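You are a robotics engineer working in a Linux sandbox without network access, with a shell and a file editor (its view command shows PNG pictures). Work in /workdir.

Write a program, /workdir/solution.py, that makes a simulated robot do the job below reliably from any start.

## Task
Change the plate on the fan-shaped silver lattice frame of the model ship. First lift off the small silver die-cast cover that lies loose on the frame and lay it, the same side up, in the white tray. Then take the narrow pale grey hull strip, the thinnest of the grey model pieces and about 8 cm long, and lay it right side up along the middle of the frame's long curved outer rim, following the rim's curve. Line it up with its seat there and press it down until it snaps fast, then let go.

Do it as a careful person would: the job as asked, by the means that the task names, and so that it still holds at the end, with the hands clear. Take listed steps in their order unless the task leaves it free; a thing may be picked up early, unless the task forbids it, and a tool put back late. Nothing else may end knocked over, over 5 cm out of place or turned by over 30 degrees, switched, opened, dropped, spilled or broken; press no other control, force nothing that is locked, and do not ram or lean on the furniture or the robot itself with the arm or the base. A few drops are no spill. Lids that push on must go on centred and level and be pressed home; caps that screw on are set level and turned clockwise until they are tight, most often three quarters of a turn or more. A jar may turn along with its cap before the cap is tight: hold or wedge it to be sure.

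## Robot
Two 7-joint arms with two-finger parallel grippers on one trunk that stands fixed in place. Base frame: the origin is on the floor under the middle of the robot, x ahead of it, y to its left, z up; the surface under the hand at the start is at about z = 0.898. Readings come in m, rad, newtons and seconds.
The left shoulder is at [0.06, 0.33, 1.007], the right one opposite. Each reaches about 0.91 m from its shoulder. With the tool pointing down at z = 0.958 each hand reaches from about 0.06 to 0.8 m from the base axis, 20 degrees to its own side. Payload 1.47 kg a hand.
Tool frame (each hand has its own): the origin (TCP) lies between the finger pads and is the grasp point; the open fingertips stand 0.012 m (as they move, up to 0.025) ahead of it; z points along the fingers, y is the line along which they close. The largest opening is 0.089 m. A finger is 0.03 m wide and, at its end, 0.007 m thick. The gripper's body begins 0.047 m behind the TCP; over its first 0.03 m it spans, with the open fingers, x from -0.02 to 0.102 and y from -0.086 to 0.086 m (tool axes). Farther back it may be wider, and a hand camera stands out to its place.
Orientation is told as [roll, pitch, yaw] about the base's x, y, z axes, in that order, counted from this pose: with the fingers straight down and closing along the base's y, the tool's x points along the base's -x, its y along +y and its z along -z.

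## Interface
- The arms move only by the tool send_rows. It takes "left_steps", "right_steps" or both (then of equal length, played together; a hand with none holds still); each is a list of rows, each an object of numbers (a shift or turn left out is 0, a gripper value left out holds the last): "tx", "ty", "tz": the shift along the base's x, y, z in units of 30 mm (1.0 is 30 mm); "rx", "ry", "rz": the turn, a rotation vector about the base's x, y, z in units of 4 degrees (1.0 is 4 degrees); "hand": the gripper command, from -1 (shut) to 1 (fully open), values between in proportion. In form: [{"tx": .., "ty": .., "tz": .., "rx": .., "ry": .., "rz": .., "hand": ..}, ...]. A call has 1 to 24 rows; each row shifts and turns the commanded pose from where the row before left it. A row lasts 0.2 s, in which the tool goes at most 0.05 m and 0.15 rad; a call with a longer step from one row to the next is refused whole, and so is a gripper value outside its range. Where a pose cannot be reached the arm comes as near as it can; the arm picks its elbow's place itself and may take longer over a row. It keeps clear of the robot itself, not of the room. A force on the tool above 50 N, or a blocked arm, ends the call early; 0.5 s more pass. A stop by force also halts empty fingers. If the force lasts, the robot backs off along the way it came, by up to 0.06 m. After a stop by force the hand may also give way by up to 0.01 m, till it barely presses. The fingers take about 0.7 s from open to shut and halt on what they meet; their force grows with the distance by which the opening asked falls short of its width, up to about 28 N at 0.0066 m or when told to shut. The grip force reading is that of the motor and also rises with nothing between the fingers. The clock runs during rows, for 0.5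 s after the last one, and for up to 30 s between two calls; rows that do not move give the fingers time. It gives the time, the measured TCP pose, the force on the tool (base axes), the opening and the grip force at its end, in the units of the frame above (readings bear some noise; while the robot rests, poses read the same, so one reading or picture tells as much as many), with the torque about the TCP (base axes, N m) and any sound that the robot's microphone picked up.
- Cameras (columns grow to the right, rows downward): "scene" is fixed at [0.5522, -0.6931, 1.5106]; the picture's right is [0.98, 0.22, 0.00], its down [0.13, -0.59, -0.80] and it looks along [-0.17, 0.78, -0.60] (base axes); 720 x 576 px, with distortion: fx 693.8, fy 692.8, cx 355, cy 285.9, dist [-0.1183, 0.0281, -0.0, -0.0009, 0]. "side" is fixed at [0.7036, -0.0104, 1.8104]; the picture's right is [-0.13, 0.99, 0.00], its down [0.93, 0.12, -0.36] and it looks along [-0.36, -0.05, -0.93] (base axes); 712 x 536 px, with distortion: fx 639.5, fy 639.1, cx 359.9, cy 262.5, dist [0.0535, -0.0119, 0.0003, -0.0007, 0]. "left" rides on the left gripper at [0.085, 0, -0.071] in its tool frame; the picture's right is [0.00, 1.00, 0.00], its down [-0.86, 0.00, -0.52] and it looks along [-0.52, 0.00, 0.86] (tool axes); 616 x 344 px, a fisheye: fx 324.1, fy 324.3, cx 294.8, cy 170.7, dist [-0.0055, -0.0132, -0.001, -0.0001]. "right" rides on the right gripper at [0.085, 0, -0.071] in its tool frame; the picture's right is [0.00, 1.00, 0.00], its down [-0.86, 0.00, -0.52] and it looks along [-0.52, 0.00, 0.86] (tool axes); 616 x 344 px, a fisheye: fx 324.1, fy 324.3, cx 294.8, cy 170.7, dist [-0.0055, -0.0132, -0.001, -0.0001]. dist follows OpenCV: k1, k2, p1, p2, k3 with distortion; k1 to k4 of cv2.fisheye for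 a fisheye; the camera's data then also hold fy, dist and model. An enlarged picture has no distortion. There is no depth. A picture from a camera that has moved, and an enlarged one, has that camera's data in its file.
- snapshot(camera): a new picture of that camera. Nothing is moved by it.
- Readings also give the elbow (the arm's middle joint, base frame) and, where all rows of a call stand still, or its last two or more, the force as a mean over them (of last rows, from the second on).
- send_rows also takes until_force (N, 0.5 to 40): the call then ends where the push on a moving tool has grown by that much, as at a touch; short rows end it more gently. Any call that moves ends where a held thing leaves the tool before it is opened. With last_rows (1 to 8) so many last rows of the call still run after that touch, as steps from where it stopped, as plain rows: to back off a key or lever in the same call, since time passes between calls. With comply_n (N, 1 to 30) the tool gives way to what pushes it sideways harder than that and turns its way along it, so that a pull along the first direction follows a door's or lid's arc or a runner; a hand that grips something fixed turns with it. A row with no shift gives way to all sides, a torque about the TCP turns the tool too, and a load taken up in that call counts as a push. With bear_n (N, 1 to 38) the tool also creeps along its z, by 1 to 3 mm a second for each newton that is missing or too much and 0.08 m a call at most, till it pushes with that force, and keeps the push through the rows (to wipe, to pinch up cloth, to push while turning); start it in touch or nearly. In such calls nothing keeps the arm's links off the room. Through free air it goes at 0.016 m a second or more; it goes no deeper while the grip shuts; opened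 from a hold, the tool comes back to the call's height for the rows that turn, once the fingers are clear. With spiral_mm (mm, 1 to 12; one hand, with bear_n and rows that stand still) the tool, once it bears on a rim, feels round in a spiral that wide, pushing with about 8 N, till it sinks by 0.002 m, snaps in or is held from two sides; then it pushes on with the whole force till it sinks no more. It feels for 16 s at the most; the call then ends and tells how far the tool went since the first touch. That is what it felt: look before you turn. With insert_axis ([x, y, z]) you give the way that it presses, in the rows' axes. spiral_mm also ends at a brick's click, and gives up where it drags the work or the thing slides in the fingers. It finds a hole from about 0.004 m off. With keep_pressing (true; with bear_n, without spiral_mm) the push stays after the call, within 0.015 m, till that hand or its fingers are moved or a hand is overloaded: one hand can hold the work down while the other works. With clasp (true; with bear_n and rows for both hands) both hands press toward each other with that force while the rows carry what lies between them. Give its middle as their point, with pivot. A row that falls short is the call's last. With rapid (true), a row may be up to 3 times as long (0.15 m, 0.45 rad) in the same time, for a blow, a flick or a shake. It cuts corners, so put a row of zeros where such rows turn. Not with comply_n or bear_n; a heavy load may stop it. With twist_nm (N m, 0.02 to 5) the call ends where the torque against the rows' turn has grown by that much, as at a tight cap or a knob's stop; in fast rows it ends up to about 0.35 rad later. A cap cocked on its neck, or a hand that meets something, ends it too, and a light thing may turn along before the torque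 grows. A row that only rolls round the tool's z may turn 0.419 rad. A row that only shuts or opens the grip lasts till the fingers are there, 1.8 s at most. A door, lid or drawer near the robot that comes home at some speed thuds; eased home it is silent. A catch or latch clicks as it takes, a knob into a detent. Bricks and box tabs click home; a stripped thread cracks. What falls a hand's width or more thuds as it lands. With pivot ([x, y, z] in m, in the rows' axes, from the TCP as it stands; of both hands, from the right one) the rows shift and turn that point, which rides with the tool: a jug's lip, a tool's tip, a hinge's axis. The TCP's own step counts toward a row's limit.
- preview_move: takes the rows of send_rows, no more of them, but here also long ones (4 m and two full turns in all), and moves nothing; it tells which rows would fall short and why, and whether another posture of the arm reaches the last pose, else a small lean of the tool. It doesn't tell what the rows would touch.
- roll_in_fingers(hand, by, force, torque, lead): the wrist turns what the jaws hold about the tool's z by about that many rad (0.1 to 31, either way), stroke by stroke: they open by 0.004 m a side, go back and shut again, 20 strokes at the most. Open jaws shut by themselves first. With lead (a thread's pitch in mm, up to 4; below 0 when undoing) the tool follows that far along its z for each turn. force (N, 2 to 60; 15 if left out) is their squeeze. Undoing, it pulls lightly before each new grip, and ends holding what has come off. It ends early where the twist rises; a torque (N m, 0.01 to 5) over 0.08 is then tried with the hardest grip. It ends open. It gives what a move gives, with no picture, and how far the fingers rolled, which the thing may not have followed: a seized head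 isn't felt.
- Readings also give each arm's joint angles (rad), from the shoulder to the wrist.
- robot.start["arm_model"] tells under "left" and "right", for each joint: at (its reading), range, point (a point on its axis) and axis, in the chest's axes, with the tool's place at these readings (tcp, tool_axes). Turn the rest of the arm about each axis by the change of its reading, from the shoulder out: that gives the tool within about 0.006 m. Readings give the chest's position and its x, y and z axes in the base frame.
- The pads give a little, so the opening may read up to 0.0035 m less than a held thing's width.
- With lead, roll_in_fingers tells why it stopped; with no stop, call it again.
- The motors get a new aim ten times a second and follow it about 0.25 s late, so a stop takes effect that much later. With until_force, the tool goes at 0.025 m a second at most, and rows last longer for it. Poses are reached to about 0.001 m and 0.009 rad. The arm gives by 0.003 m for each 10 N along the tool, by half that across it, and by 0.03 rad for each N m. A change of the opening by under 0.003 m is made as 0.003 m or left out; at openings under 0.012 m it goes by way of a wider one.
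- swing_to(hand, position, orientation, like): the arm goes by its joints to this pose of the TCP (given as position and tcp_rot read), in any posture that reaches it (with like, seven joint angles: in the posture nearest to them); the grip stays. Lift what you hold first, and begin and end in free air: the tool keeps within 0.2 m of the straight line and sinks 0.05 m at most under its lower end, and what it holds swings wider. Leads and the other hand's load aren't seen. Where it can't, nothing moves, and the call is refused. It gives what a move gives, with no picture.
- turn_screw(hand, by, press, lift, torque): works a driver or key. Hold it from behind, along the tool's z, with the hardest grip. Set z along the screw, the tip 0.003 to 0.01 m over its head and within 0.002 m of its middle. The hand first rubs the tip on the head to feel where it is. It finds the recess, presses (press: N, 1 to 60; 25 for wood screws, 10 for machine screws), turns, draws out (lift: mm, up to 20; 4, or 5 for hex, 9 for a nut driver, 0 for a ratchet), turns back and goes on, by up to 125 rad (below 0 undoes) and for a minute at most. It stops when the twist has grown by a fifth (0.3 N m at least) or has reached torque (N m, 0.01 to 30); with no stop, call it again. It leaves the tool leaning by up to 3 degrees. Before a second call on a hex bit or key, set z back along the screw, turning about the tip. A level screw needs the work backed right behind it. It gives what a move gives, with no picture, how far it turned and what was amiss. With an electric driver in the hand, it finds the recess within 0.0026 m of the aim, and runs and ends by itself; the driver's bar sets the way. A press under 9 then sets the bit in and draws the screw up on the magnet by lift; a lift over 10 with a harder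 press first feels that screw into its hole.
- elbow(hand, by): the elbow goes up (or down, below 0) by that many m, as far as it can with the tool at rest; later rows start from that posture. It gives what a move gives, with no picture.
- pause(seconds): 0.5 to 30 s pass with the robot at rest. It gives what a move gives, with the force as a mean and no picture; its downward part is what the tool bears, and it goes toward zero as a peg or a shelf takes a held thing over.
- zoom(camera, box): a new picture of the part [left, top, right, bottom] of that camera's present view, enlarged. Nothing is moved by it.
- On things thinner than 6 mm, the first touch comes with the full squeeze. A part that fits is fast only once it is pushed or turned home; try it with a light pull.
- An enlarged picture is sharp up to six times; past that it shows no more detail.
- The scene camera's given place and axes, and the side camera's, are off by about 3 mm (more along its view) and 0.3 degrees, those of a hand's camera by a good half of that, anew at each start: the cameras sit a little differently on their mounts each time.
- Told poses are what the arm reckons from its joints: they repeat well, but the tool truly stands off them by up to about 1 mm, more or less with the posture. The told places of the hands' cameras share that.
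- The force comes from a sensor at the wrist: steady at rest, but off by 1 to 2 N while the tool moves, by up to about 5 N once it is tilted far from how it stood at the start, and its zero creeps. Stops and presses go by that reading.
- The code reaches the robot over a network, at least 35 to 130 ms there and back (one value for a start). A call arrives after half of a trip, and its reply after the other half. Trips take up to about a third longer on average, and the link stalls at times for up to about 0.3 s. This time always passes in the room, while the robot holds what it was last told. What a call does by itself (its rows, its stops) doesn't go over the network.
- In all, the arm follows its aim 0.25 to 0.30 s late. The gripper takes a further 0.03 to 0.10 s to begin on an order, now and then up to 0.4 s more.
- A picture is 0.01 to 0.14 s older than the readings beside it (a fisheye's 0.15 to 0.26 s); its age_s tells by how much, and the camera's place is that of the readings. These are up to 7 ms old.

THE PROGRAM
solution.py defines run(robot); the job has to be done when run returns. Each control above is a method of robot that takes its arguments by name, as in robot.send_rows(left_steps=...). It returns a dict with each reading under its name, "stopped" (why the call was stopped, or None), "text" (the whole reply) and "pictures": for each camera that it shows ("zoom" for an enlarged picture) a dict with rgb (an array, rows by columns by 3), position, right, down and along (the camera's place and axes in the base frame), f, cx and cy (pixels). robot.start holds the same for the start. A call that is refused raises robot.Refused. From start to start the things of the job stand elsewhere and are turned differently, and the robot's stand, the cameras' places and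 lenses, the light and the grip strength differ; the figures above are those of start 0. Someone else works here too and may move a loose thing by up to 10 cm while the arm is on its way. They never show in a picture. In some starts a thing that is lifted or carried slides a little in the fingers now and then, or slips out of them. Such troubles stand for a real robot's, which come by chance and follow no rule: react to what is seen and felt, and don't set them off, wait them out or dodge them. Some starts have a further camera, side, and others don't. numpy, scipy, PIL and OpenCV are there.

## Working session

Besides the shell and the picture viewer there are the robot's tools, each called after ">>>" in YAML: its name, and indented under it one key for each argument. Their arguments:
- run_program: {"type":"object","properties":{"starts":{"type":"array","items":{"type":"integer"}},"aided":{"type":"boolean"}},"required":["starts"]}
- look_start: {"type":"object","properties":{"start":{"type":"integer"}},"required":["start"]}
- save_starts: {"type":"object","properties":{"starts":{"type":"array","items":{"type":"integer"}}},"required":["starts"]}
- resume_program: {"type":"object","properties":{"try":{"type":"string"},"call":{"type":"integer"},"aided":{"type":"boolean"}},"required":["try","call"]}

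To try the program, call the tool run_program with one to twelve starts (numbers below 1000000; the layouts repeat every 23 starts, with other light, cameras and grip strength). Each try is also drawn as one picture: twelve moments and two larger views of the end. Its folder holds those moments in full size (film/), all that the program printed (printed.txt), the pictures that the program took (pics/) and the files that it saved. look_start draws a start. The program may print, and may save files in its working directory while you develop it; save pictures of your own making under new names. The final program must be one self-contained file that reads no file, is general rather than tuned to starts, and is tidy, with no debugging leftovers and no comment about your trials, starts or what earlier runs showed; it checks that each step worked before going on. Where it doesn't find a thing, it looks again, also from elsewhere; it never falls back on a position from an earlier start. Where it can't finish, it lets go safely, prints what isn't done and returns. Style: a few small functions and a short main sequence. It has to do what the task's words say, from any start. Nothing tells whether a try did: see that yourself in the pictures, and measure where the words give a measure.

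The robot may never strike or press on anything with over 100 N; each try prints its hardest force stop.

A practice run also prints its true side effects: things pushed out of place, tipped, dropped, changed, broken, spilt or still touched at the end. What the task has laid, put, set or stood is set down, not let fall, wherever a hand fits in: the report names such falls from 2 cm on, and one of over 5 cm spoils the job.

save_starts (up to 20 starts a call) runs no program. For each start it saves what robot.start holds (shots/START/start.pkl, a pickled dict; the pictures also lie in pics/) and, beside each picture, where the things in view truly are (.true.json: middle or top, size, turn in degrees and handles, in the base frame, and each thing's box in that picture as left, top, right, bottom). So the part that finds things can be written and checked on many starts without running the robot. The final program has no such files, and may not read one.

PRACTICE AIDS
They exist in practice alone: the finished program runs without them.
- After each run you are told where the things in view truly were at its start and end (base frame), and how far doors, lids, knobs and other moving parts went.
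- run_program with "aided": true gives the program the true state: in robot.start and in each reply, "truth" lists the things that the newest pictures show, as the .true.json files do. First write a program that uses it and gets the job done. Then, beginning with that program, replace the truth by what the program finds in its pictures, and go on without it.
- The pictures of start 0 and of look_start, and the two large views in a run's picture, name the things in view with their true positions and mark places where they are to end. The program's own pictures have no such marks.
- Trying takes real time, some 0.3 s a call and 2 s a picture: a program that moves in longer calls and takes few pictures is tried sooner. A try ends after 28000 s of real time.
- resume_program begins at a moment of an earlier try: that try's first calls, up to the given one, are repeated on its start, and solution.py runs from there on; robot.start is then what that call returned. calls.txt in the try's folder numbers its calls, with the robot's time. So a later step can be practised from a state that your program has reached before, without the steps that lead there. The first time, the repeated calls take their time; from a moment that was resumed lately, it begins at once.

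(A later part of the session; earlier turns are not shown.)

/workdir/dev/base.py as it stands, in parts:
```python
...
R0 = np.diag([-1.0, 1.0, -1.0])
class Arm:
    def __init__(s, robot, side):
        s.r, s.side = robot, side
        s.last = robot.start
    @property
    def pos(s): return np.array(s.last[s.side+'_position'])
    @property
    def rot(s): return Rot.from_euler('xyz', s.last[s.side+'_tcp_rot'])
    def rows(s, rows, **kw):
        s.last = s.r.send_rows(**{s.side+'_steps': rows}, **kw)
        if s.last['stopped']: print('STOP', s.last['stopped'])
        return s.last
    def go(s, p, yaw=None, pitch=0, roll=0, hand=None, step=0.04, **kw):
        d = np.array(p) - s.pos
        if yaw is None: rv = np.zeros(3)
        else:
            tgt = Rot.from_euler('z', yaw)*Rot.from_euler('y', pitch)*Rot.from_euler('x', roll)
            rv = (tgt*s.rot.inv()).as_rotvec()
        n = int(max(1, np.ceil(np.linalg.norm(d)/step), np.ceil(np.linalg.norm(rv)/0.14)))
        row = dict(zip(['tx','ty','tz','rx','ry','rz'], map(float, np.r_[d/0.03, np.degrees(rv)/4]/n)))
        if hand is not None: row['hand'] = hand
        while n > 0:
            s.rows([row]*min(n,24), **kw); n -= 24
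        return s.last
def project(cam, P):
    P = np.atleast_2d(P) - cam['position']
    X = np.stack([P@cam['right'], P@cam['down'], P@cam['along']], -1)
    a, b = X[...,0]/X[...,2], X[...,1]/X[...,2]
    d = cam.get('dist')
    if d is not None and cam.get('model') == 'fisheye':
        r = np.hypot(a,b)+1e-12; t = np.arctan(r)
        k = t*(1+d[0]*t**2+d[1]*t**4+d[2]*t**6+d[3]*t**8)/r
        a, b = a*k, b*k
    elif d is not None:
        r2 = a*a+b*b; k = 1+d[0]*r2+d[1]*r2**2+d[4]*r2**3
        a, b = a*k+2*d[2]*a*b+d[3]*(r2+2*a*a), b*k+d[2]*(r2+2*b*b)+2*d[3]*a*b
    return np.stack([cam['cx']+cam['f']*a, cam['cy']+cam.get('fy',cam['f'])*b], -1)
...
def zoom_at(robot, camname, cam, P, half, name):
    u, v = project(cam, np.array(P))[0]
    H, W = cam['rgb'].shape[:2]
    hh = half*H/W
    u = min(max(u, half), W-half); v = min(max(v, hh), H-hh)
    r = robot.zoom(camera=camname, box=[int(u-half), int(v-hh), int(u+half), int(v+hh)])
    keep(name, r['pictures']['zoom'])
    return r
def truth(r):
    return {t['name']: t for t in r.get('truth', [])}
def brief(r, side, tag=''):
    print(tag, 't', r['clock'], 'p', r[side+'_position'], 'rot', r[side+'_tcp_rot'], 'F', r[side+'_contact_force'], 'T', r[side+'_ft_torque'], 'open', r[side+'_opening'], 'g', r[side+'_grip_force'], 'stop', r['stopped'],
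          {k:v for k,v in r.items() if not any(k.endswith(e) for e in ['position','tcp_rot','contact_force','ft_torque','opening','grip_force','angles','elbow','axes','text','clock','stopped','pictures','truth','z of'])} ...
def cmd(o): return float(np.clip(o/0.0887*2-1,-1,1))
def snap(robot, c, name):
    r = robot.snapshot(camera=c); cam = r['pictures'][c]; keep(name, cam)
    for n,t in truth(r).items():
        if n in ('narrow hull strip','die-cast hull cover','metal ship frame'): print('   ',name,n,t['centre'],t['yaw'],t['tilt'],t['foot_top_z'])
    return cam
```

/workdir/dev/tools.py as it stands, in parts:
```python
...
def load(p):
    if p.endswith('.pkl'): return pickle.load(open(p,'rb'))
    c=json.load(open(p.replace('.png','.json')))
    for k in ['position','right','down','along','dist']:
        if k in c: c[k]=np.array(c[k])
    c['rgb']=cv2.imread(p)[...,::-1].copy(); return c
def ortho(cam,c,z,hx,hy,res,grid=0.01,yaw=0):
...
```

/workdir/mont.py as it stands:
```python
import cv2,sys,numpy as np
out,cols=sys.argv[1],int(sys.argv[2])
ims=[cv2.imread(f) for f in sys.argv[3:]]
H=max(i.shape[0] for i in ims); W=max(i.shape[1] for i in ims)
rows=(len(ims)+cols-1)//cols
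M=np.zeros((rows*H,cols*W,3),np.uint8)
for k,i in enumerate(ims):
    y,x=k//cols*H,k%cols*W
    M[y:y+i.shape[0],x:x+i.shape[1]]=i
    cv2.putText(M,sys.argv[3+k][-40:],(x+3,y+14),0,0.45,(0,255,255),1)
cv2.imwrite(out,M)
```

```bash
cd /workdir/runs/003_start0; grep -v '^    ' printed.txt | head -32 | cut -c1-260; python3 ../../mont.py ../../m0.png 2 my_l1z.png my_l2z.png my_l2.png my_l3.png
```

```text
 t 3.1 p [0.349, 0.1481, 0.9593] rot [0.0, 0.003, 1.569] F [0.1, 0.0, 0.1] T [0.0, 0.01, 0.0] open 0.0887 g 0.1 stop None {}
[0.618, -0.431, -0.052, 2.48, -0.021, 1.091, -0.993]
open 0.05 t 6.8 p [0.3498, 0.2278, 0.9312] rot [-0.007, 0.002, 1.571] F [-0.1, 0.1, 0.1] T [-0.02, -0.01, 0.0] open 0.05 g 0.0 stop None {'left_mean force': [0.1, 0.15, 0.05], 'right_mean force': [0.02, -0.08, -0.13]}
STOP stopped in row 12 (left hand): the force on the tool changed by as much as was asked; the commanded pose now lies on the row's line, as far along as the tool got
touch t 9.8 p [0.3496, 0.228, 0.9211] rot [-0.005, 0.002, 1.571] F [0.1, 0.1, 0.8] T [-0.01, 0.03, 0.01] open 0.05 g 0.0 stop stopped in row 12 (left hand): the force on the tool changed by as much as was asked; the commanded pose now lies on the row's line, a
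rest t 10.9 p [0.3496, 0.228, 0.9211] rot [-0.007, 0.002, 1.571] F [0.1, 0.3, 0.6] T [-0.02, 0.03, 0.0] open 0.05 g 0.3 stop None {'left_mean force': [0.17, 0.12, 0.57], 'right_mean force': [-0.02, -0.09, -0.12]}
open 0.036 t 13.0 p [0.3481, 0.2277, 0.93] rot [0.003, -0.003, 1.571] F [0.2, 0.0, 0.0] T [0.0, 0.04, 0.0] open 0.036 g 0.0 stop None {'left_mean force': [0.18, -0.05, -0.19], 'right_mean force': [-0.04, -0.1, -0.14]}
STOP stopped in row 10 (left hand): the force on the tool changed by as much as was asked; the commanded pose now lies on the row's line, as far along as the tool got
touch t 15.6 p [0.3491, 0.2276, 0.9226] rot [0.003, -0.003, 1.571] F [0.1, 0.0, 0.1] T [-0.01, 0.02, 0.01] open 0.036 g 0.0 stop stopped in row 10 (left hand): the force on the tool changed by as much as was asked; the commanded pose now lies on the row's line
rest t 16.7 p [0.3492, 0.2276, 0.9226] rot [0.003, -0.003, 1.571] F [0.1, -0.1, 0.3] T [0.0, 0.02, 0.01] open 0.036 g 0.0 stop None {'left_mean force': [0.05, 0.09, 0.36], 'right_mean force': [-0.03, -0.12, -0.11]}
open 0.026 t 18.6 p [0.3486, 0.2279, 0.9299] rot [0.002, 0.005, 1.571] F [0.2, -0.1, -0.3] T [0.0, 0.03, 0.0] open 0.0259 g 0.1 stop None {'left_mean force': [0.24, -0.05, -0.07], 'right_mean force': [-0.04, -0.08, -0.06]}
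STOP stopped in row 9 (left hand): the force on the tool changed by as much as was asked; the commanded pose now lies on the row's line, as far along as the tool got
touch t 21.1 p [0.3485, 0.228, 0.9231] rot [0.002, 0.003, 1.571] F [0.1, 0.4, 0.5] T [-0.05, 0.01, 0.01] open 0.0259 g 0.2 stop stopped in row 9 (left hand): the force on the tool changed by as much as was asked; the commanded pose now lies on the row's line, 
rest t 22.1 p [0.3486, 0.228, 0.9231] rot [0.002, 0.003, 1.571] F [0.1, 0.2, 0.4] T [-0.02, 0.02, 0.01] open 0.0259 g 0.1 stop None {'left_mean force': [0.14, 0.14, 0.4], 'right_mean force': [-0.03, -0.1, -0.07]}
open 0.018 t 24.1 p [0.3495, 0.2281, 0.9299] rot [0.0, -0.005, 1.571] F [0.3, 0.2, 0.0] T [-0.03, 0.03, 0.01] open 0.018 g 0.1 stop None {'left_mean force': [0.19, 0.04, 0.09], 'right_mean force': [-0.09, -0.03, -0.07]}
STOP stopped in row 9 (left hand): the force on the tool changed by as much as was asked; the commanded pose now lies on the row's line, as far along as the tool got
touch t 26.4 p [0.3495, 0.228, 0.9232] rot [0.0, -0.005, 1.571] F [0.3, 0.3, 0.6] T [-0.04, 0.04, 0.01] open 0.018 g 0.0 stop stopped in row 9 (left hand): the force on the tool changed by as much as was asked; the commanded pose now lies on the row's line, as
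rest t 27.5 p [0.3495, 0.2279, 0.9232] rot [-0.002, -0.005, 1.571] F [0.3, 0.2, 0.3] T [-0.03, 0.04, 0.01] open 0.018 g 0.0 stop None {'left_mean force': [0.32, 0.27, 0.31], 'right_mean force': [-0.15, -0.02, -0.04]}
open 0.01 t 29.4 p [0.3485, 0.2279, 0.9299] rot [-0.002, 0.004, 1.571] F [0.2, 0.1, 0.1] T [-0.01, 0.02, 0.0] open 0.0101 g 0.1 stop None {'left_mean force': [0.31, 0.08, -0.03], 'right_mean force': [-0.15, -0.01, -0.02]}
STOP stopped in row 9 (left hand): the force on the tool changed by as much as was asked; the commanded pose now lies on the row's line, as far along as the tool got
touch t 31.9 p [0.3485, 0.2279, 0.9231] rot [-0.002, 0.004, 1.571] F [0.0, 0.1, 0.6] T [-0.01, 0.01, 0.01] open 0.0101 g 0.1 stop stopped in row 9 (left hand): the force on the tool changed by as much as was asked; the commanded pose now lies on the row's line
rest t 32.9 p [0.3485, 0.2279, 0.9231] rot [-0.002, 0.004, 1.571] F [0.3, 0.3, 0.3] T [-0.03, 0.04, 0.0] open 0.0101 g 0.0 stop None {'left_mean force': [0.2, 0.16, 0.48], 'right_mean force': [-0.15, 0.01, -0.01]}
open 0 t 34.8 p [0.3495, 0.2279, 0.9303] rot [0.0, -0.005, 1.571] F [0.4, 0.0, -0.1] T [0.01, 0.05, 0.0] open 0.0 g 22.3 stop None {'left_mean force': [0.26, -0.01, 0.03], 'right_mean force': [-0.13, 0.09, 0.05]}
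STOP stopped in row 10 (left hand): the force on the tool changed by as much as was asked; the commanded pose now lies on the row's line, as far along as the tool got
touch t 37.4 p [0.3492, 0.2283, 0.9223] rot [0.0, -0.005, 1.571] F [0.4, 0.0, 0.3] T [-0.01, 0.04, 0.0] open 0.0 g 22.8 stop stopped in row 10 (left hand): the force on the tool changed by as much as was asked; the commanded pose now lies on the row's line, as
rest t 38.4 p [0.3492, 0.2283, 0.9223] rot [0.0, -0.005, 1.571] F [0.4, -0.1, 0.3] T [0.01, 0.06, 0.0] open 0.0 g 22.6 stop None {'left_mean force': [0.36, -0.03, 0.28], 'right_mean force': [-0.14, 0.1, 0.0]}
 t 41.4 p [0.3492, 0.1487, 0.9289] rot [0.0, -0.002, 1.571] F [0.3, 0.3, 0.3] T [-0.05, 0.02, 0.01] open 0.0239 g 0.1 stop None {}
STOP stopped in row 7 (left hand): the force on the tool changed by as much as was asked; the commanded pose now lies on the row's line, as far along as the tool got
touch t 43.8 p [0.3494, 0.1482, 0.9231] rot [0.0, -0.002, 1.571] F [0.2, 0.0, 0.3] T [-0.04, 0.03, 0.01] open 0.0239 g 0.0 stop stopped in row 7 (left hand): the force on the tool changed by as much as was asked; the commanded pose now lies on the row's line, 
up t 44.6 p [0.3491, 0.1483, 0.9243] rot [0.0, -0.002, 1.571] F [0.1, 0.2, 0.2] T [-0.02, 0.01, 0.0] open 0.0239 g 0.0 stop None {}
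shut t 45.7 p [0.3493, 0.1482, 0.9256] rot [0.0, 0.002, 1.571] F [-0.1, 0.4, 3.0] T [-0.09, 0.04, -0.01] open 0.0076 g 28.2 stop None {'left_mean force': [0.19, 0.18, 1.48], 'right_mean force': [-0.01, 0.42, -0.02]}
STOP stopped in row 1 (left hand): the held thing left the tool; the commanded pose is now the measured one
```

View /workdir/m0.png

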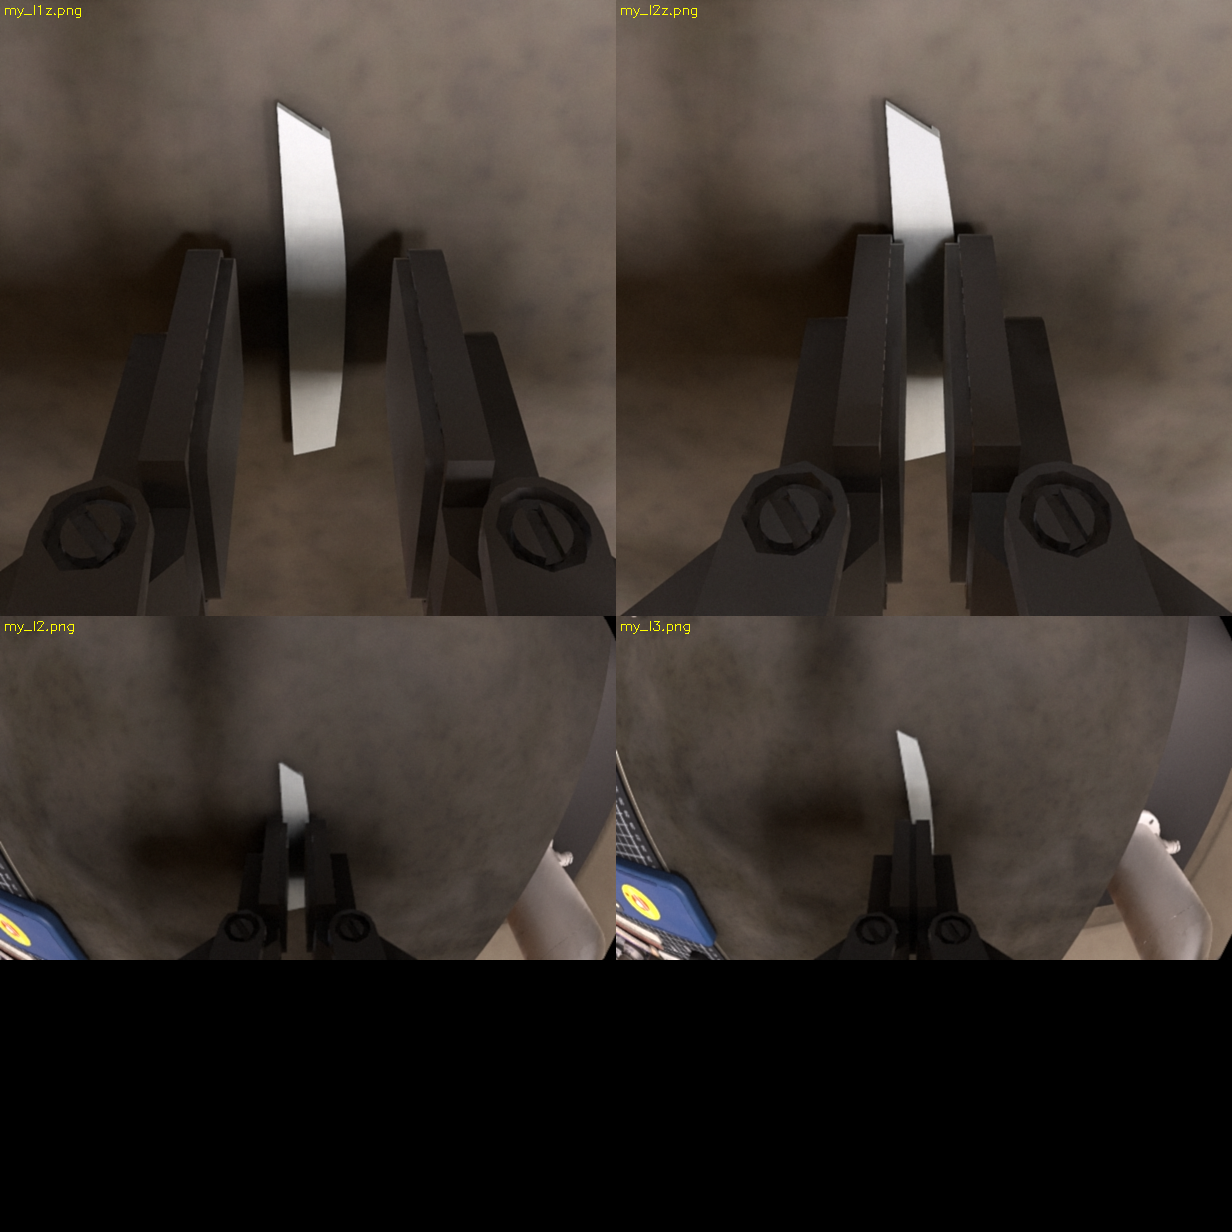

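```bash
cd /workdir; python3 - <<'E'
s=open('dev/base.py').read()
a=s.index('class Arm'); b=s.index('def project')
s=s[:a]+'''class Arm:
    def __init__(s, robot, side):
        s.r, s.side = robot, side
        s.last = robot.start
        s.cp, s.cr = s.pos, s.rot
    @property
    def pos(s): return np.array(s.last[s.side+'_position'])
    @property
    def rot(s): return Rot.from_euler('xyz', s.last[s.side+'_tcp_rot'])
    def rows(s, rows, **kw):
        s.last = s.r.send_rows(**{s.side+'_steps': rows}, **kw)
        p0 = s.cp.copy()
        for w in rows:
            s.cp = s.cp + 0.03*np.array([w.get(k,0) for k in ('tx','ty','tz')])
            s.cr = Rot.from_rotvec(np.radians(4)*np.array([w.get(k,0) for k in ('rx','ry','rz')]))*s.cr
        st = s.last['stopped']
        if st or 'bear_n' in kw:
            if st and "row's line" in st:
                d = s.cp-p0; d /= np.linalg.norm(d); s.cp = p0 + d*((s.pos-p0)@d)
            else:
                print('STOP', st); s.cp, s.cr = s.pos, s.rot
        return s.last
    def go(s, p, yaw=None, pitch=0, roll=0, hand=None, step=0.04, **kw):
        d = np.array(p) - s.cp
        if yaw is None: rv = np.zeros(3)
        else:
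            tgt = Rot.from_euler('z', yaw)*Rot.from_euler('y', pitch)*Rot.from_euler('x', roll)
            rv = (tgt*s.cr.inv()).as_rotvec()
        n = int(max(1, np.ceil(np.linalg.norm(d)/step), np.ceil(np.linalg.norm(rv)/0.14)))
        row = dict(zip(['tx','ty','tz','rx','ry','rz'], map(float, np.r_[d/0.03, np.degrees(rv)/4]/n)))
        if hand is not None: row['hand'] = hand
        while n > 0:
            s.rows([row]*min(n,24), **kw); n -= 24
        return s.last
'''+s[b:]
s=s.replace("'stop', r['stopped'],","'stop', (r['stopped'] or '')[:70],").replace("'truth','z of']","'truth','z of','hand)']")
open('dev/base.py','w').write(s)
E
cat > dev/e2.py <<'E'
def run(robot):
    T = truth(robot.start)
    L, R = Arm(robot,'left'), Arm(robot,'right')
    st = np.array(T['narrow hull strip']['centre']); fr = np.array(T['metal ship frame']['centre']); cv = np.array(T['die-cast hull cover']['centre'])
    brief(L.go([st[0], st[1], 0.95], np.pi/2, hand=cmd(0.02)),'left'); 
    brief(L.go([st[0], st[1], 0.928], np.pi/2),'left')
    brief(L.rows([{'tz':-0.001/0.03}]*12, until_force=2),'left','touch')
    brief(L.rows([{'tz':-0.0006/0.03}]),'left','down')
    brief(L.rows([{'hand':cmd(0.006)}]),'left','shut')
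    brief(L.rows([{}]*2),'left','rest')
    cam = snap(robot,'left','l2'); zoom_at(robot,'left',cam,st,120,'l2z')
    brief(L.go(L.cp+[0,0,0.01],step=0.002),'left','lift')
    brief(L.go(L.cp+[0,0,0.03]),'left','lift')
    cam = snap(robot,'left','l3'); zoom_at(robot,'left',cam,L.pos-[0,0,0.023],120,'l3z')
    L.go([0.42,0.12,1.15], np.pi/2)
    brief(L.go([0.42,0.05,1.2], np.pi/2, pitch=1.4),'left'); 
    tip = L.pos + L.rot.apply([0,0,-0.023])
    R.go([0.36,-0.25,1.15],0)
    for c in ['scene','side']:
        cam = snap(robot,c,c+'_a'); zoom_at(robot,c,cam,tip,60,c+'_az')
    cam = snap(robot,'left','l4'); zoom_at(robot,'left',cam,tip,120,'l4z')
E
cat dev/base.py dev/e2.py > solution.py
```

```text
(no output)
```

>>> run_program:
  starts: [0]
  aided: true

```text
start 0: the program ran to its end; ended at 19 s after 21 calls; force stops 0; side effects: spine strip tipped; spine strip is still touched; picture: runs/004_start0/film.png
truly, at the start (base frame, m): die-cast hull cover middle [0.451, -0.101, 0.912], turned -90.0 degrees; parts tray top [0.62, -0.05, 0.903], turned -90.0 degrees; metal ship frame middle [0.42, -0.1, 0.903], turned -90.0 degrees; narrow hull strip middle [0.349, 0.148, 0.899], turned -90.0 degrees; port frame screw middle [0.339, -0.056, 0.913], turned to -0.0 degrees (shut 0.0, open 3240.0); starboard frame screw middle [0.339, -0.144, 0.913], turned to -0.0 degrees (shut 0.0, open 3240.0); tweezers middle [0.596, 0.08, 0.905], turned -21.0 degrees; tweezers leg middle [0.591, 0.088, 0.905], turned to -0.0 degrees (shut 0.0, open 5.0); phone middle [0.595, 0.243, 0.906], turned -96.0 degrees; remote number 9 key middle [0.651, 0.16, 0.917], slid to -0.0 (shut 0.0, open 0.001); remote number 8 key middle [0.654, 0.17, 0.917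], slid to -0.0 (shut 0.0, open 0.001); strip of black tape middle [0.549, -0.211, 0.9], turned -90.0 degrees; remote number 6 key middle [0.661, 0.157, 0.917], slid to -0.0 (shut 0.0, open 0.001); remote number 7 key middle [0.657, 0.181, 0.917], slid to -0.0 (shut 0.0, open 0.001); measuring cup middle [0.664, 0.11, 0.916], turned -90.0 degrees; remote number 5 key middle [0.664, 0.167, 0.917], slid to -0.0 (shut 0.0, open 0.001)
truly, at the end (base frame, m): die-cast hull cover middle [0.451, -0.101, 0.912], turned -90.0 degrees; parts tray top [0.62, -0.05, 0.903], turned -90.0 degrees; metal ship frame middle [0.42, -0.1, 0.903], turned -90.0 degrees; narrow hull strip middle [0.42, 0.026, 1.194], turned -97.0 degrees; starboard frame screw middle [0.339, -0.144, 0.913], turned to -0.0 degrees (shut 0.0, open 3240.0); strip of black tape middle [0.549, -0.211, 0.9], turned -90.0 degrees; tweezers middle [0.596, 0.08, 0.905], turned -21.0 degrees; tweezers leg middle [0.591, 0.088, 0.905], turned to -0.0 degrees (shut 0.0, open 5.0); nipper handle middle [0.611, -0.227, 0.904], turned to -0.0 degrees (shut 0.0, open 16.0); computer mouse middle [0.611, -0.337, 0.918], turned -78.0 degrees; parts tray middle [0.62, -0.05, 0.91], turned -90.0 degrees; window insert middle [0.599, -0.402, 0.901], turned -19.0 degrees; measuring cup middle [0.664, 0.11, 0.916], turned -90.0 degrees; remote number 9 key middle [0.651, 0.16, 0.917], slid to -0.0 (shut 0.0, open 0.001); model holder stand middle [0.56, -0.492, 0.93], turned -90.0 degrees; window insert middle [0.609, -0.403, 0.901], turned -7.0 degrees
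truly, parts that move: port frame screw turns from 0 (shut) to 3240 (open) degrees: -0 at the start, -0 to -0 on the way, -0 at the end; starboard frame screw turns from 0 (shut) to 3240 (open) degrees: -0 at the start, -0 to -0 on the way, -0 at the end; tweezers leg turns from 0 (shut) to 5 (open) degrees: -0 at the start, -0 to -0 on the way, -0 at the end; remote number 9 key slides from 0 (shut) to 1 (open) mm: -0 at the start, -0 to -0 on the way, -0 at the end; remote number 8 key slides from 0 (shut) to 1 (open) mm: -0 at the start, -0 to -0 on the way, -0 at the end; remote number 6 key slides from 0 (shut) to 1 (open) mm: -0 at the start, -0 to -0 on the way, -0 at the end; remote number 7 key slides from 0 (shut) to 1 (open) mm: -0 at the start, -0 to -0 on the way, -0 at the end; remote number 5 key slides from 0 (shut) to 1 (open) mm: -0 at the start, -0 to -0 on the way, -0 at the end
 t 3.1 p [0.3494, 0.1481, 0.9503] rot [0.001, -0.002, 1.573] F [0.0, 0.1, 0.0] T [-0.01, 0.0, 0.0] open 0.0196 g 0.1 stop  {}
 t 3.9 p [0.349, 0.1483, 0.9279] rot [0.003, -0.004, 1.571] F [0.3, 0.0, 0.1] T [0.0, 0.03, 0.01] open 0.0196 g 0.2 stop  {}
touch t 6.0 p [0.3492, 0.1478, 0.9231] rot [0.002, -0.003, 1.569] F [0.0, 0.1, 0.6] T [0.0, 0.04, 0.01] open 0.0196 g 0.1 stop stopped in row 7 (left hand): the force on the tool changed by as much {}
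down t 6.8 p [0.3494, 0.1476, 0.923] rot [0.002, -0.002, 1.569] F [-0.2, 0.4, 2.4] T [-0.04, 0.01, 0.01] open 0.0196 g 0.0 stop  {}
shut t 7.9 p [0.3494, 0.1477, 0.9228] rot [0.002, 0.0, 1.571] F [0.4, 0.1, 0.8] T [-0.02, 0.01, 0.01] open 0.0095 g 17.8 stop  {'left_mean force': [0.1, 0.21, 1.85], 'right_mean force': [0.05, 0.13, -0.02]}
rest t 9.0 p [0.3493, 0.1477, 0.9228] rot [0.002, 0.0, 1.571] F [0.1, 0.1, 0.2] T [-0.02, 0.03, 0.0] open 0.0095 g 18.7 stop  {'left_mean force': [0.3, 0.04, 0.35], 'right_mean force': [0.02, 0.13, -0.01]}
    l2 die-cast hull cover [0.451, -0.101, 0.912] -90.0 0 [0.907, 0.918]
    l2 metal ship frame [0.42, -0.1, 0.903] -90.0 0 [0.898, 0.909]
    l2 narrow hull strip [0.35, 0.148, 0.899] -91.0 0 [0.897, 0.901]
lift t 11.1 p [0.3492, 0.148, 0.9335] rot [0.0, 0.0, 1.571] F [0.2, -0.1, 0.1] T [0.01, 0.03, 0.0] open 0.0095 g 18.5 stop  {}
lift t 11.9 p [0.3489, 0.1483, 0.9626] rot [0.0, 0.0, 1.569] F [-0.1, 0.0, 0.0] T [0.01, -0.01, 0.0] open 0.0095 g 19.4 stop  {}
    l3 die-cast hull cover [0.451, -0.101, 0.912] -90.0 0 [0.907, 0.918]
    l3 metal ship frame [0.42, -0.1, 0.903] -90.0 0 [0.898, 0.909]
    l3 narrow hull strip [0.35, 0.149, 0.939] -91.0 0 [0.937, 0.94]
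 t 16.8 p [0.4199, 0.0496, 1.1993] rot [0.0, 1.403, 1.571] F [0.4, -0.1, -0.4] T [-0.06, 0.01, -0.06] open 0.0095 g 19.0 stop  {}
    scene_a die-cast hull cover [0.451, -0.101, 0.912] -90.0 0 [0.907, 0.918]
    scene_a metal ship frame [0.42, -0.1, 0.903] -90.0 0 [0.898, 0.909]
    scene_a narrow hull strip [0.42, 0.026, 1.194] -97.0 80 [1.157, 1.231]
    side_a die-cast hull cover [0.451, -0.101, 0.912] -90.0 0 [0.907, 0.918]
    side_a metal ship frame [0.42, -0.1, 0.903] -90.0 0 [0.898, 0.909]
    side_a narrow hull strip [0.42, 0.026, 1.194] -97.0 80 [1.157, 1.231]
    l4 die-cast hull cover [0.451, -0.101, 0.912] -90.0 0 [0.907, 0.918]
    l4 metal ship frame [0.42, -0.1, 0.903] -90.0 0 [0.898, 0.909]
    l4 narrow hull strip [0.42, 0.026, 1.194] -97.0 80 [1.157, 1.231]
```

```bash
cd /workdir/runs/004_start0; python3 ../../mont.py ../../m0.png 2 my_scene_az.png my_side_az.png my_l3z.png my_l4z.png
```

```text
(no output)
```

View /workdir/m0.png

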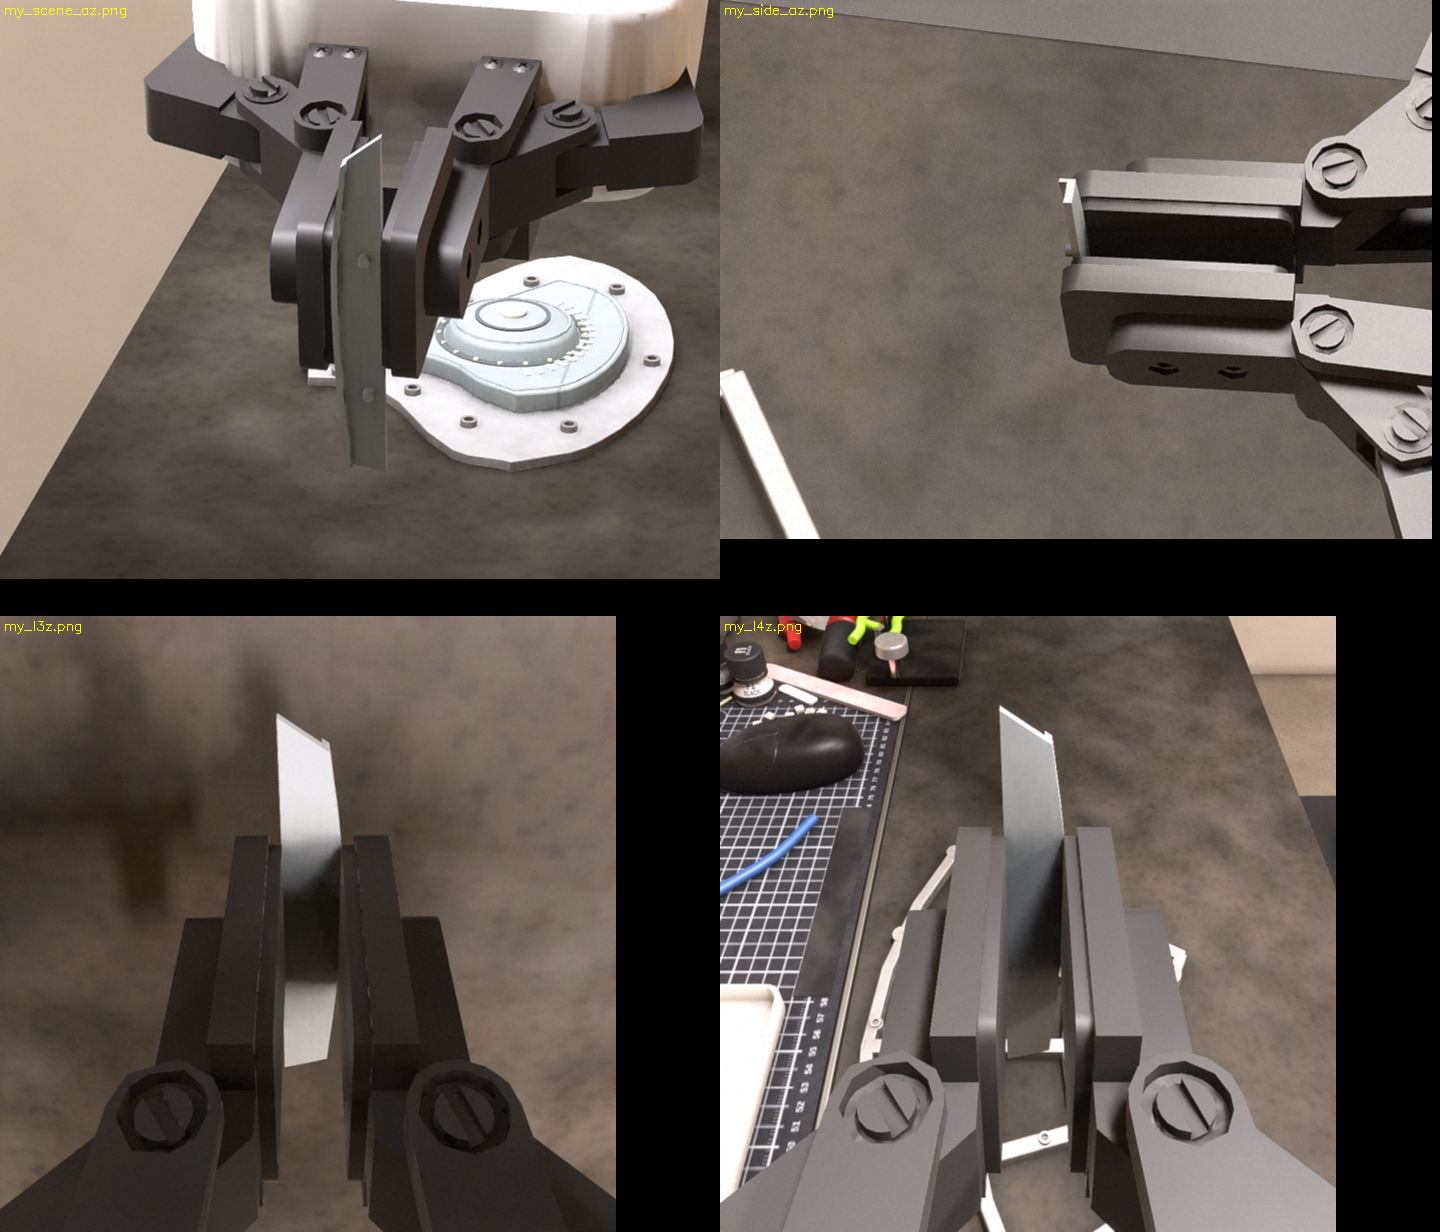

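```bash
cd /workdir; cat > dev/e3.py <<'E'
def look_rot(cam_pos, target, up):
    pass
def run(robot):
    L, R = Arm(robot,'left'), Arm(robot,'right')
    # strip's underside toward -y, level
    brief(L.go([0.45,0.05,1.2], np.pi/2, pitch=np.pi/2),'left'); 
    tip = L.pos + L.rot.apply([0,0,-0.023]); print('tip',tip)
    pickle.dump((L.pos,L.rot.as_matrix()),open('my_pose.pkl','wb'))
    # right hand: fingers toward +y and down, camera looks along +y
    a = np.radians(31.1)
    for k,(el,dist) in enumerate([(0,0.16),(0.5,0.16)]):
        rot = Rot.from_euler('z',np.pi/2)*Rot.from_euler('y',-(np.pi/2-a-el))
        Rm = rot.as_matrix()@R0
        along = Rm@np.array([-0.516,0,0.857])
        campos = tip - dist*along
        p = campos - Rm@np.array([0.085,0,-0.071])
        print(along,p)
        if k==0: R.go([p[0],p[1]-0.1,p[2]], np.pi/2*0.3, pitch=0)
        try:
            r = robot.swing_to(hand='right', position=list(p-[0,0.05,0]), orientation=list(rot.as_euler('xyz')))
            R.last=r; R.cp,R.cr=R.pos,R.rot
        except robot.Refused as e: print(e); continue
        brief(R.go(p),'right')
        cam = snap(robot,'right','u%d'%k); zoom_at(robot,'right',cam,tip,90,'u%dz'%k)
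        R.go(p-[0,0.08,0])
E
cat dev/base.py dev/e3.py > solution.py; cat runs/004_start0/calls.txt | cut -c1-120
```

```text
1 3.1 s send_rows
2 3.9 s send_rows
3 6.0 s send_rows
4 6.8 s send_rows
5 7.9 s send_rows
6 9.0 s send_rows
7 9.1 s snapshot
8 9.2 s zoom
9 11.1 s send_rows
10 11.9 s send_rows
11 12.1 s snapshot
12 12.2 s zoom
13 14.2 s send_rows
14 16.8 s send_rows
15 18.1 s send_rows
16 18.2 s snapshot
17 18.4 s zoom
18 18.6 s snapshot
19 18.8 s zoom
20 18.9 s snapshot
21 19.1 s zoom
```

>>> resume_program:
  try: "runs/004_start0"
  call: 15
  aided: true

```text
start 0: the program ran to its end; ended at 34 s after 12 calls; force stops 0; side effects: spine strip tipped; spine strip is still touched; picture: runs/005_start0/film.png
truly, at the start (base frame, m): die-cast hull cover middle [0.451, -0.101, 0.912], turned -90.0 degrees; parts tray top [0.62, -0.05, 0.903], turned -90.0 degrees; metal ship frame middle [0.42, -0.1, 0.903], turned -90.0 degrees; narrow hull strip middle [0.349, 0.148, 0.899], turned -90.0 degrees; port frame screw middle [0.339, -0.056, 0.913], turned to -0.0 degrees (shut 0.0, open 3240.0); starboard frame screw middle [0.339, -0.144, 0.913], turned to -0.0 degrees (shut 0.0, open 3240.0); tweezers middle [0.596, 0.08, 0.905], turned -21.0 degrees; tweezers leg middle [0.591, 0.088, 0.905], turned to -0.0 degrees (shut 0.0, open 5.0); phone middle [0.595, 0.243, 0.906], turned -96.0 degrees; remote number 9 key middle [0.651, 0.16, 0.917], slid to -0.0 (shut 0.0, open 0.001); remote number 8 key middle [0.654, 0.17, 0.917], slid to -0.0 (shut 0.0, open 0.001); strip of black tape middle [0.549, -0.211, 0.9], turned -90.0 degrees; remote number 6 key middle [0.661, 0.157, 0.917], slid to -0.0 (shut 0.0, open 0.001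); remote number 7 key middle [0.657, 0.181, 0.917], slid to -0.0 (shut 0.0, open 0.001); measuring cup middle [0.664, 0.11, 0.916], turned -90.0 degrees; remote number 5 key middle [0.664, 0.167, 0.917], slid to -0.0 (shut 0.0, open 0.001)
truly, at the end (base frame, m): die-cast hull cover middle [0.451, -0.101, 0.912], turned -90.0 degrees; parts tray top [0.62, -0.05, 0.903], turned -90.0 degrees; metal ship frame middle [0.42, -0.1, 0.903], turned -90.0 degrees; narrow hull strip middle [0.451, 0.026, 1.199], turned -175.0 degrees; port frame screw middle [0.339, -0.056, 0.913], turned to -0.0 degrees (shut 0.0, open 3240.0); tweezers middle [0.596, 0.08, 0.905], turned -21.0 degrees; tweezers leg middle [0.591, 0.088, 0.905], turned to -0.0 degrees (shut 0.0, open 5.0); parts tray middle [0.62, -0.05, 0.91], turned -90.0 degrees; measuring cup middle [0.664, 0.11, 0.916], turned -90.0 degrees; starboard frame screw middle [0.339, -0.144, 0.913], turned to -0.0 degrees (shut 0.0, open 3240.0); remote number 9 key middle [0.651, 0.16, 0.917], slid to -0.0 (shut 0.0, open 0.001); remote number 6 key middle [0.661, 0.157, 0.917], slid to -0.0 (shut 0.0, open 0.001); remote number 8 key middle [0.654, 0.17, 0.917], slid to -0.0 (shut 0.0, open 0.001); wooden stick middle [0.673, 0.127, 0.911], turned 141.0 degrees; remote number 5 key middle [0.664, 0.167, 0.917], slid to -0.0 (shut 0.0, open 0.001); remote number 3 key middle [0.671, 0.154, 0.917], slid to -0.0 (shut 0.0, open 0.001)
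truly, parts that move: port frame screw turns from 0 (shut) to 3240 (open) degrees: -0 at the start, -0 to -0 on the way, -0 at the end; starboard frame screw turns from 0 (shut) to 3240 (open) degrees: -0 at the start, -0 to -0 on the way, -0 at the end; tweezers leg turns from 0 (shut) to 5 (open) degrees: -0 at the start, -0 to -0 on the way, -0 at the end; remote number 9 key slides from 0 (shut) to 1 (open) mm: -0 at the start, -0 to -0 on the way, -0 at the end; remote number 8 key slides from 0 (shut) to 1 (open) mm: -0 at the start, -0 to -0 on the way, -0 at the end; remote number 6 key slides from 0 (shut) to 1 (open) mm: -0 at the start, -0 to -0 on the way, -0 at the end; remote number 7 key slides from 0 (shut) to 1 (open) mm: -0 at the start, -0 to -0 on the way, -0 at the end; remote number 5 key slides from 0 (shut) to 1 (open) mm: -0 at the start, -0 to -0 on the way, -0 at the end
 t 19.3 p [0.4509, 0.0506, 1.2002] rot [0.84, 1.571, 2.409] F [0.5, -0.2, -1.0] T [-0.12, 0.0, -0.05] open 0.0095 g 18.7 stop  {}
tip [0.45085868 0.02760004 1.20020313]
[ 1.23789867e-16  1.00035209e+00 -8.35247185e-04] [ 0.45085868 -0.027756    1.2364456 ]
 t 28.5 p [0.4511, -0.0274, 1.2369] rot [-0.009, -1.026, 1.578] F [0.4, -0.5, 0.1] T [0.02, 0.03, 0.03] open 0.0887 g 0.0 stop  {}
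    u0 die-cast hull cover [0.451, -0.101, 0.912] -90.0 0 [0.907, 0.918]
    u0 metal ship frame [0.42, -0.1, 0.903] -90.0 0 [0.898, 0.909]
    u0 narrow hull strip [0.451, 0.027, 1.199] -174.0 90 [1.162, 1.236]
[ 1.33504319e-16  8.77491110e-01 -4.80327338e-01] [ 0.45085868 -0.00360389  1.25854799]
 t 32.5 p [0.4505, -0.0036, 1.2585] rot [0.0, -0.527, 1.571] F [0.2, -0.5, -0.3] T [0.08, 0.03, 0.0] open 0.0887 g 0.0 stop  {}
    u1 die-cast hull cover [0.451, -0.101, 0.912] -90.0 0 [0.907, 0.918]
    u1 metal ship frame [0.42, -0.1, 0.903] -90.0 0 [0.898, 0.909]
    u1 narrow hull strip [0.451, 0.026, 1.199] -174.0 90 [1.162, 1.236]
```

```bash
cd /workdir; cat > t.py <<'E'
from dev.tools import *
d='runs/005_start0/my_'
p,Rm=pickle.load(open(d+'pose.pkl','rb'))
def tolocal(c):
    # frame as if the strip still lay on the table (tool yaw 90), origin at TCP
    Q=Rot.from_euler('z',np.pi/2).as_matrix()@Rm.T
    c=dict(c); c['position']=Q@(c['position']-p)
    for k in ['right','down','along']: c[k]=Q@c[k]
    return c
a=[cv2.convertScaleAbs(ortho(tolocal(load(d+n+'.pkl')),(0,0),-0.0235,0.012,0.05,0.00008,0.005),alpha=1.8) for n in ['u0z','u1z']]
b=np.hstack([cv2.imread(d+'u0z.png'),cv2.imread(d+'u1z.png')])
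b=cv2.resize(b,(a[0].shape[1],616))
cv2.imwrite('m0.png',np.vstack(a+[b]))
E
python3 t.py
```

```text
(no output)
```

View /workdir/m0.png

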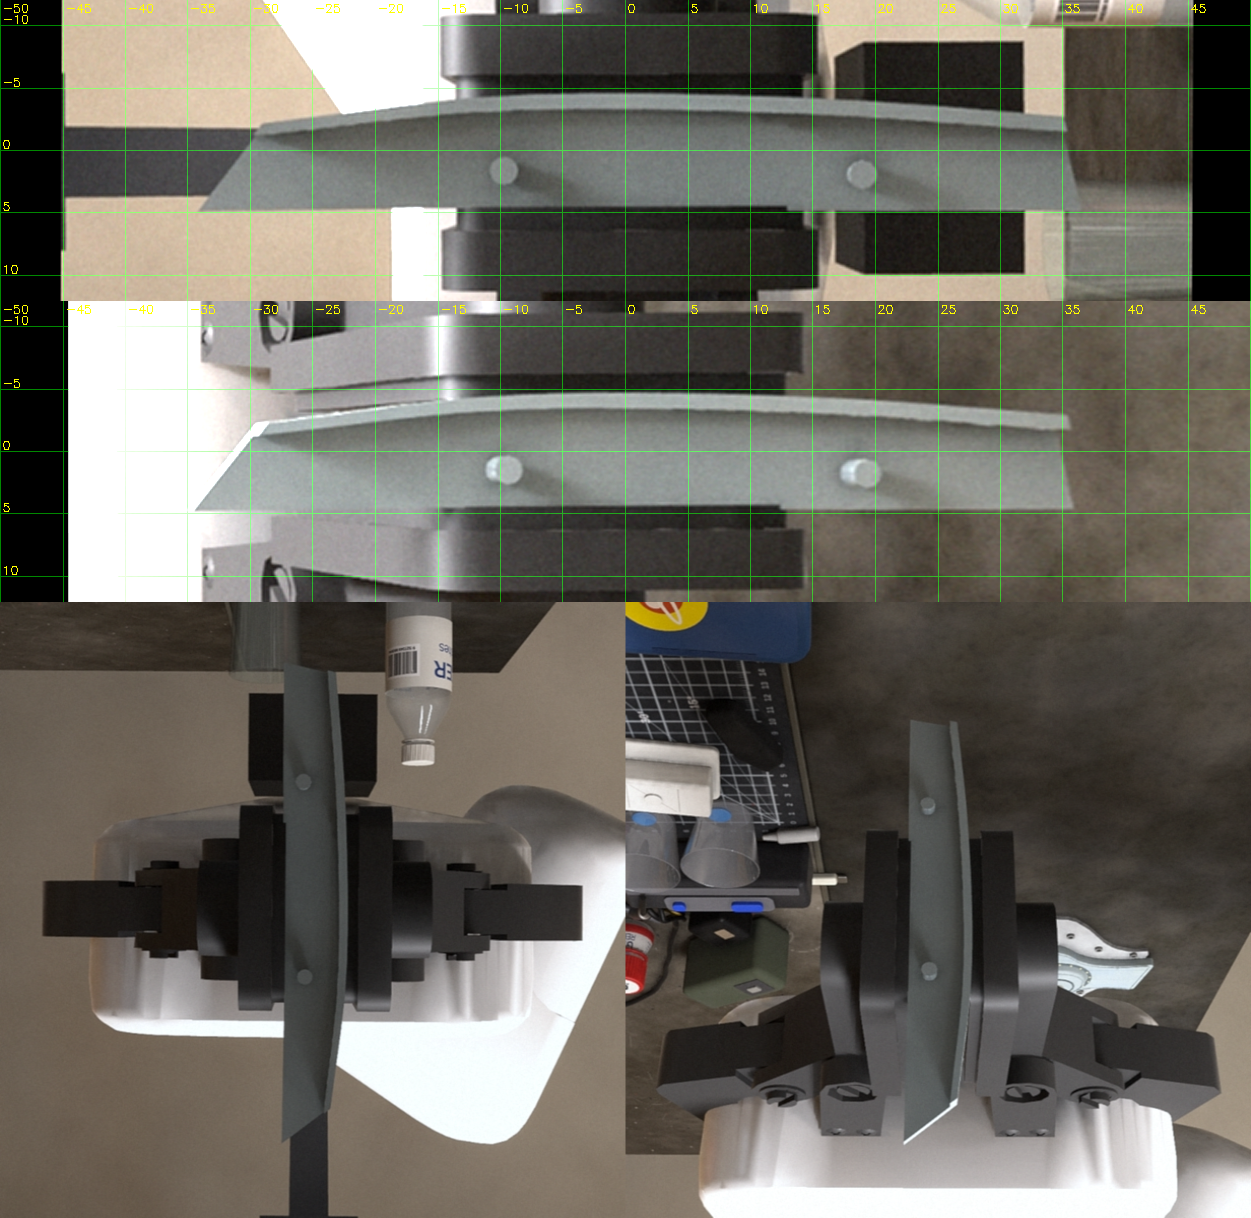

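```bash
cd /workdir; cat > dev/e4.py <<'E'
YAW, TX, TY = 1.5*np.pi, 0.5097, -0.0940
def settle(L, p, n=3):
    for i in range(n):
        e = np.array(p)-L.pos
        if np.abs(e).max() < 0.0003: break
        L.go(L.cp+e)
def run(robot):
    L, R = Arm(robot,'left'), Arm(robot,'right')
    R.go([0.36,-0.36,1.15],0)
    L.go([0.42,0.05,0.99], np.pi/2 + (YAW-np.pi/2)/2)
    brief(L.go([TX,TY,0.96], YAW),'left'); print(L.last['left_joint angles'])
    brief(L.go([TX,TY,0.94], YAW),'left'); settle(L,[TX,TY,0.94]); brief(L.last,'left')
    tip = L.pos-[0,0,0.023]
    cam = snap(robot,'left','a'); zoom_at(robot,'left',cam,tip,100,'az')
    brief(L.rows([{'tz':-0.001/0.03}]*14, until_force=2),'left','touch')
    cam = snap(robot,'left','b'); zoom_at(robot,'left',cam,tip,100,'bz')
    for i in range(10):
        r = L.rows([{'tz':-0.001/0.03}]); brief(r,'left','press')
        if r['left_contact_force'][2] > 35: break
    print(r['text'])
    cam = snap(robot,'left','c'); zoom_at(robot,'left',cam,tip,100,'cz')
    cam = snap(robot,'scene','s'); zoom_at(robot,'scene',cam,tip,60,'sz')
    L.go(L.pos+[0,0,0.0])
    brief(L.rows([{'hand':cmd(0.02)}]),'left','open')
    L.go(L.cp+[0,0,0.03])
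    cam = snap(robot,'left','d'); zoom_at(robot,'left',cam,tip,100,'dz')
    cam = snap(robot,'scene','s'); zoom_at(robot,'scene',cam,tip-[0,0,0.005],60,'sz2')
E
cat dev/base.py dev/e4.py > solution.py
```

```text
(no output)
```

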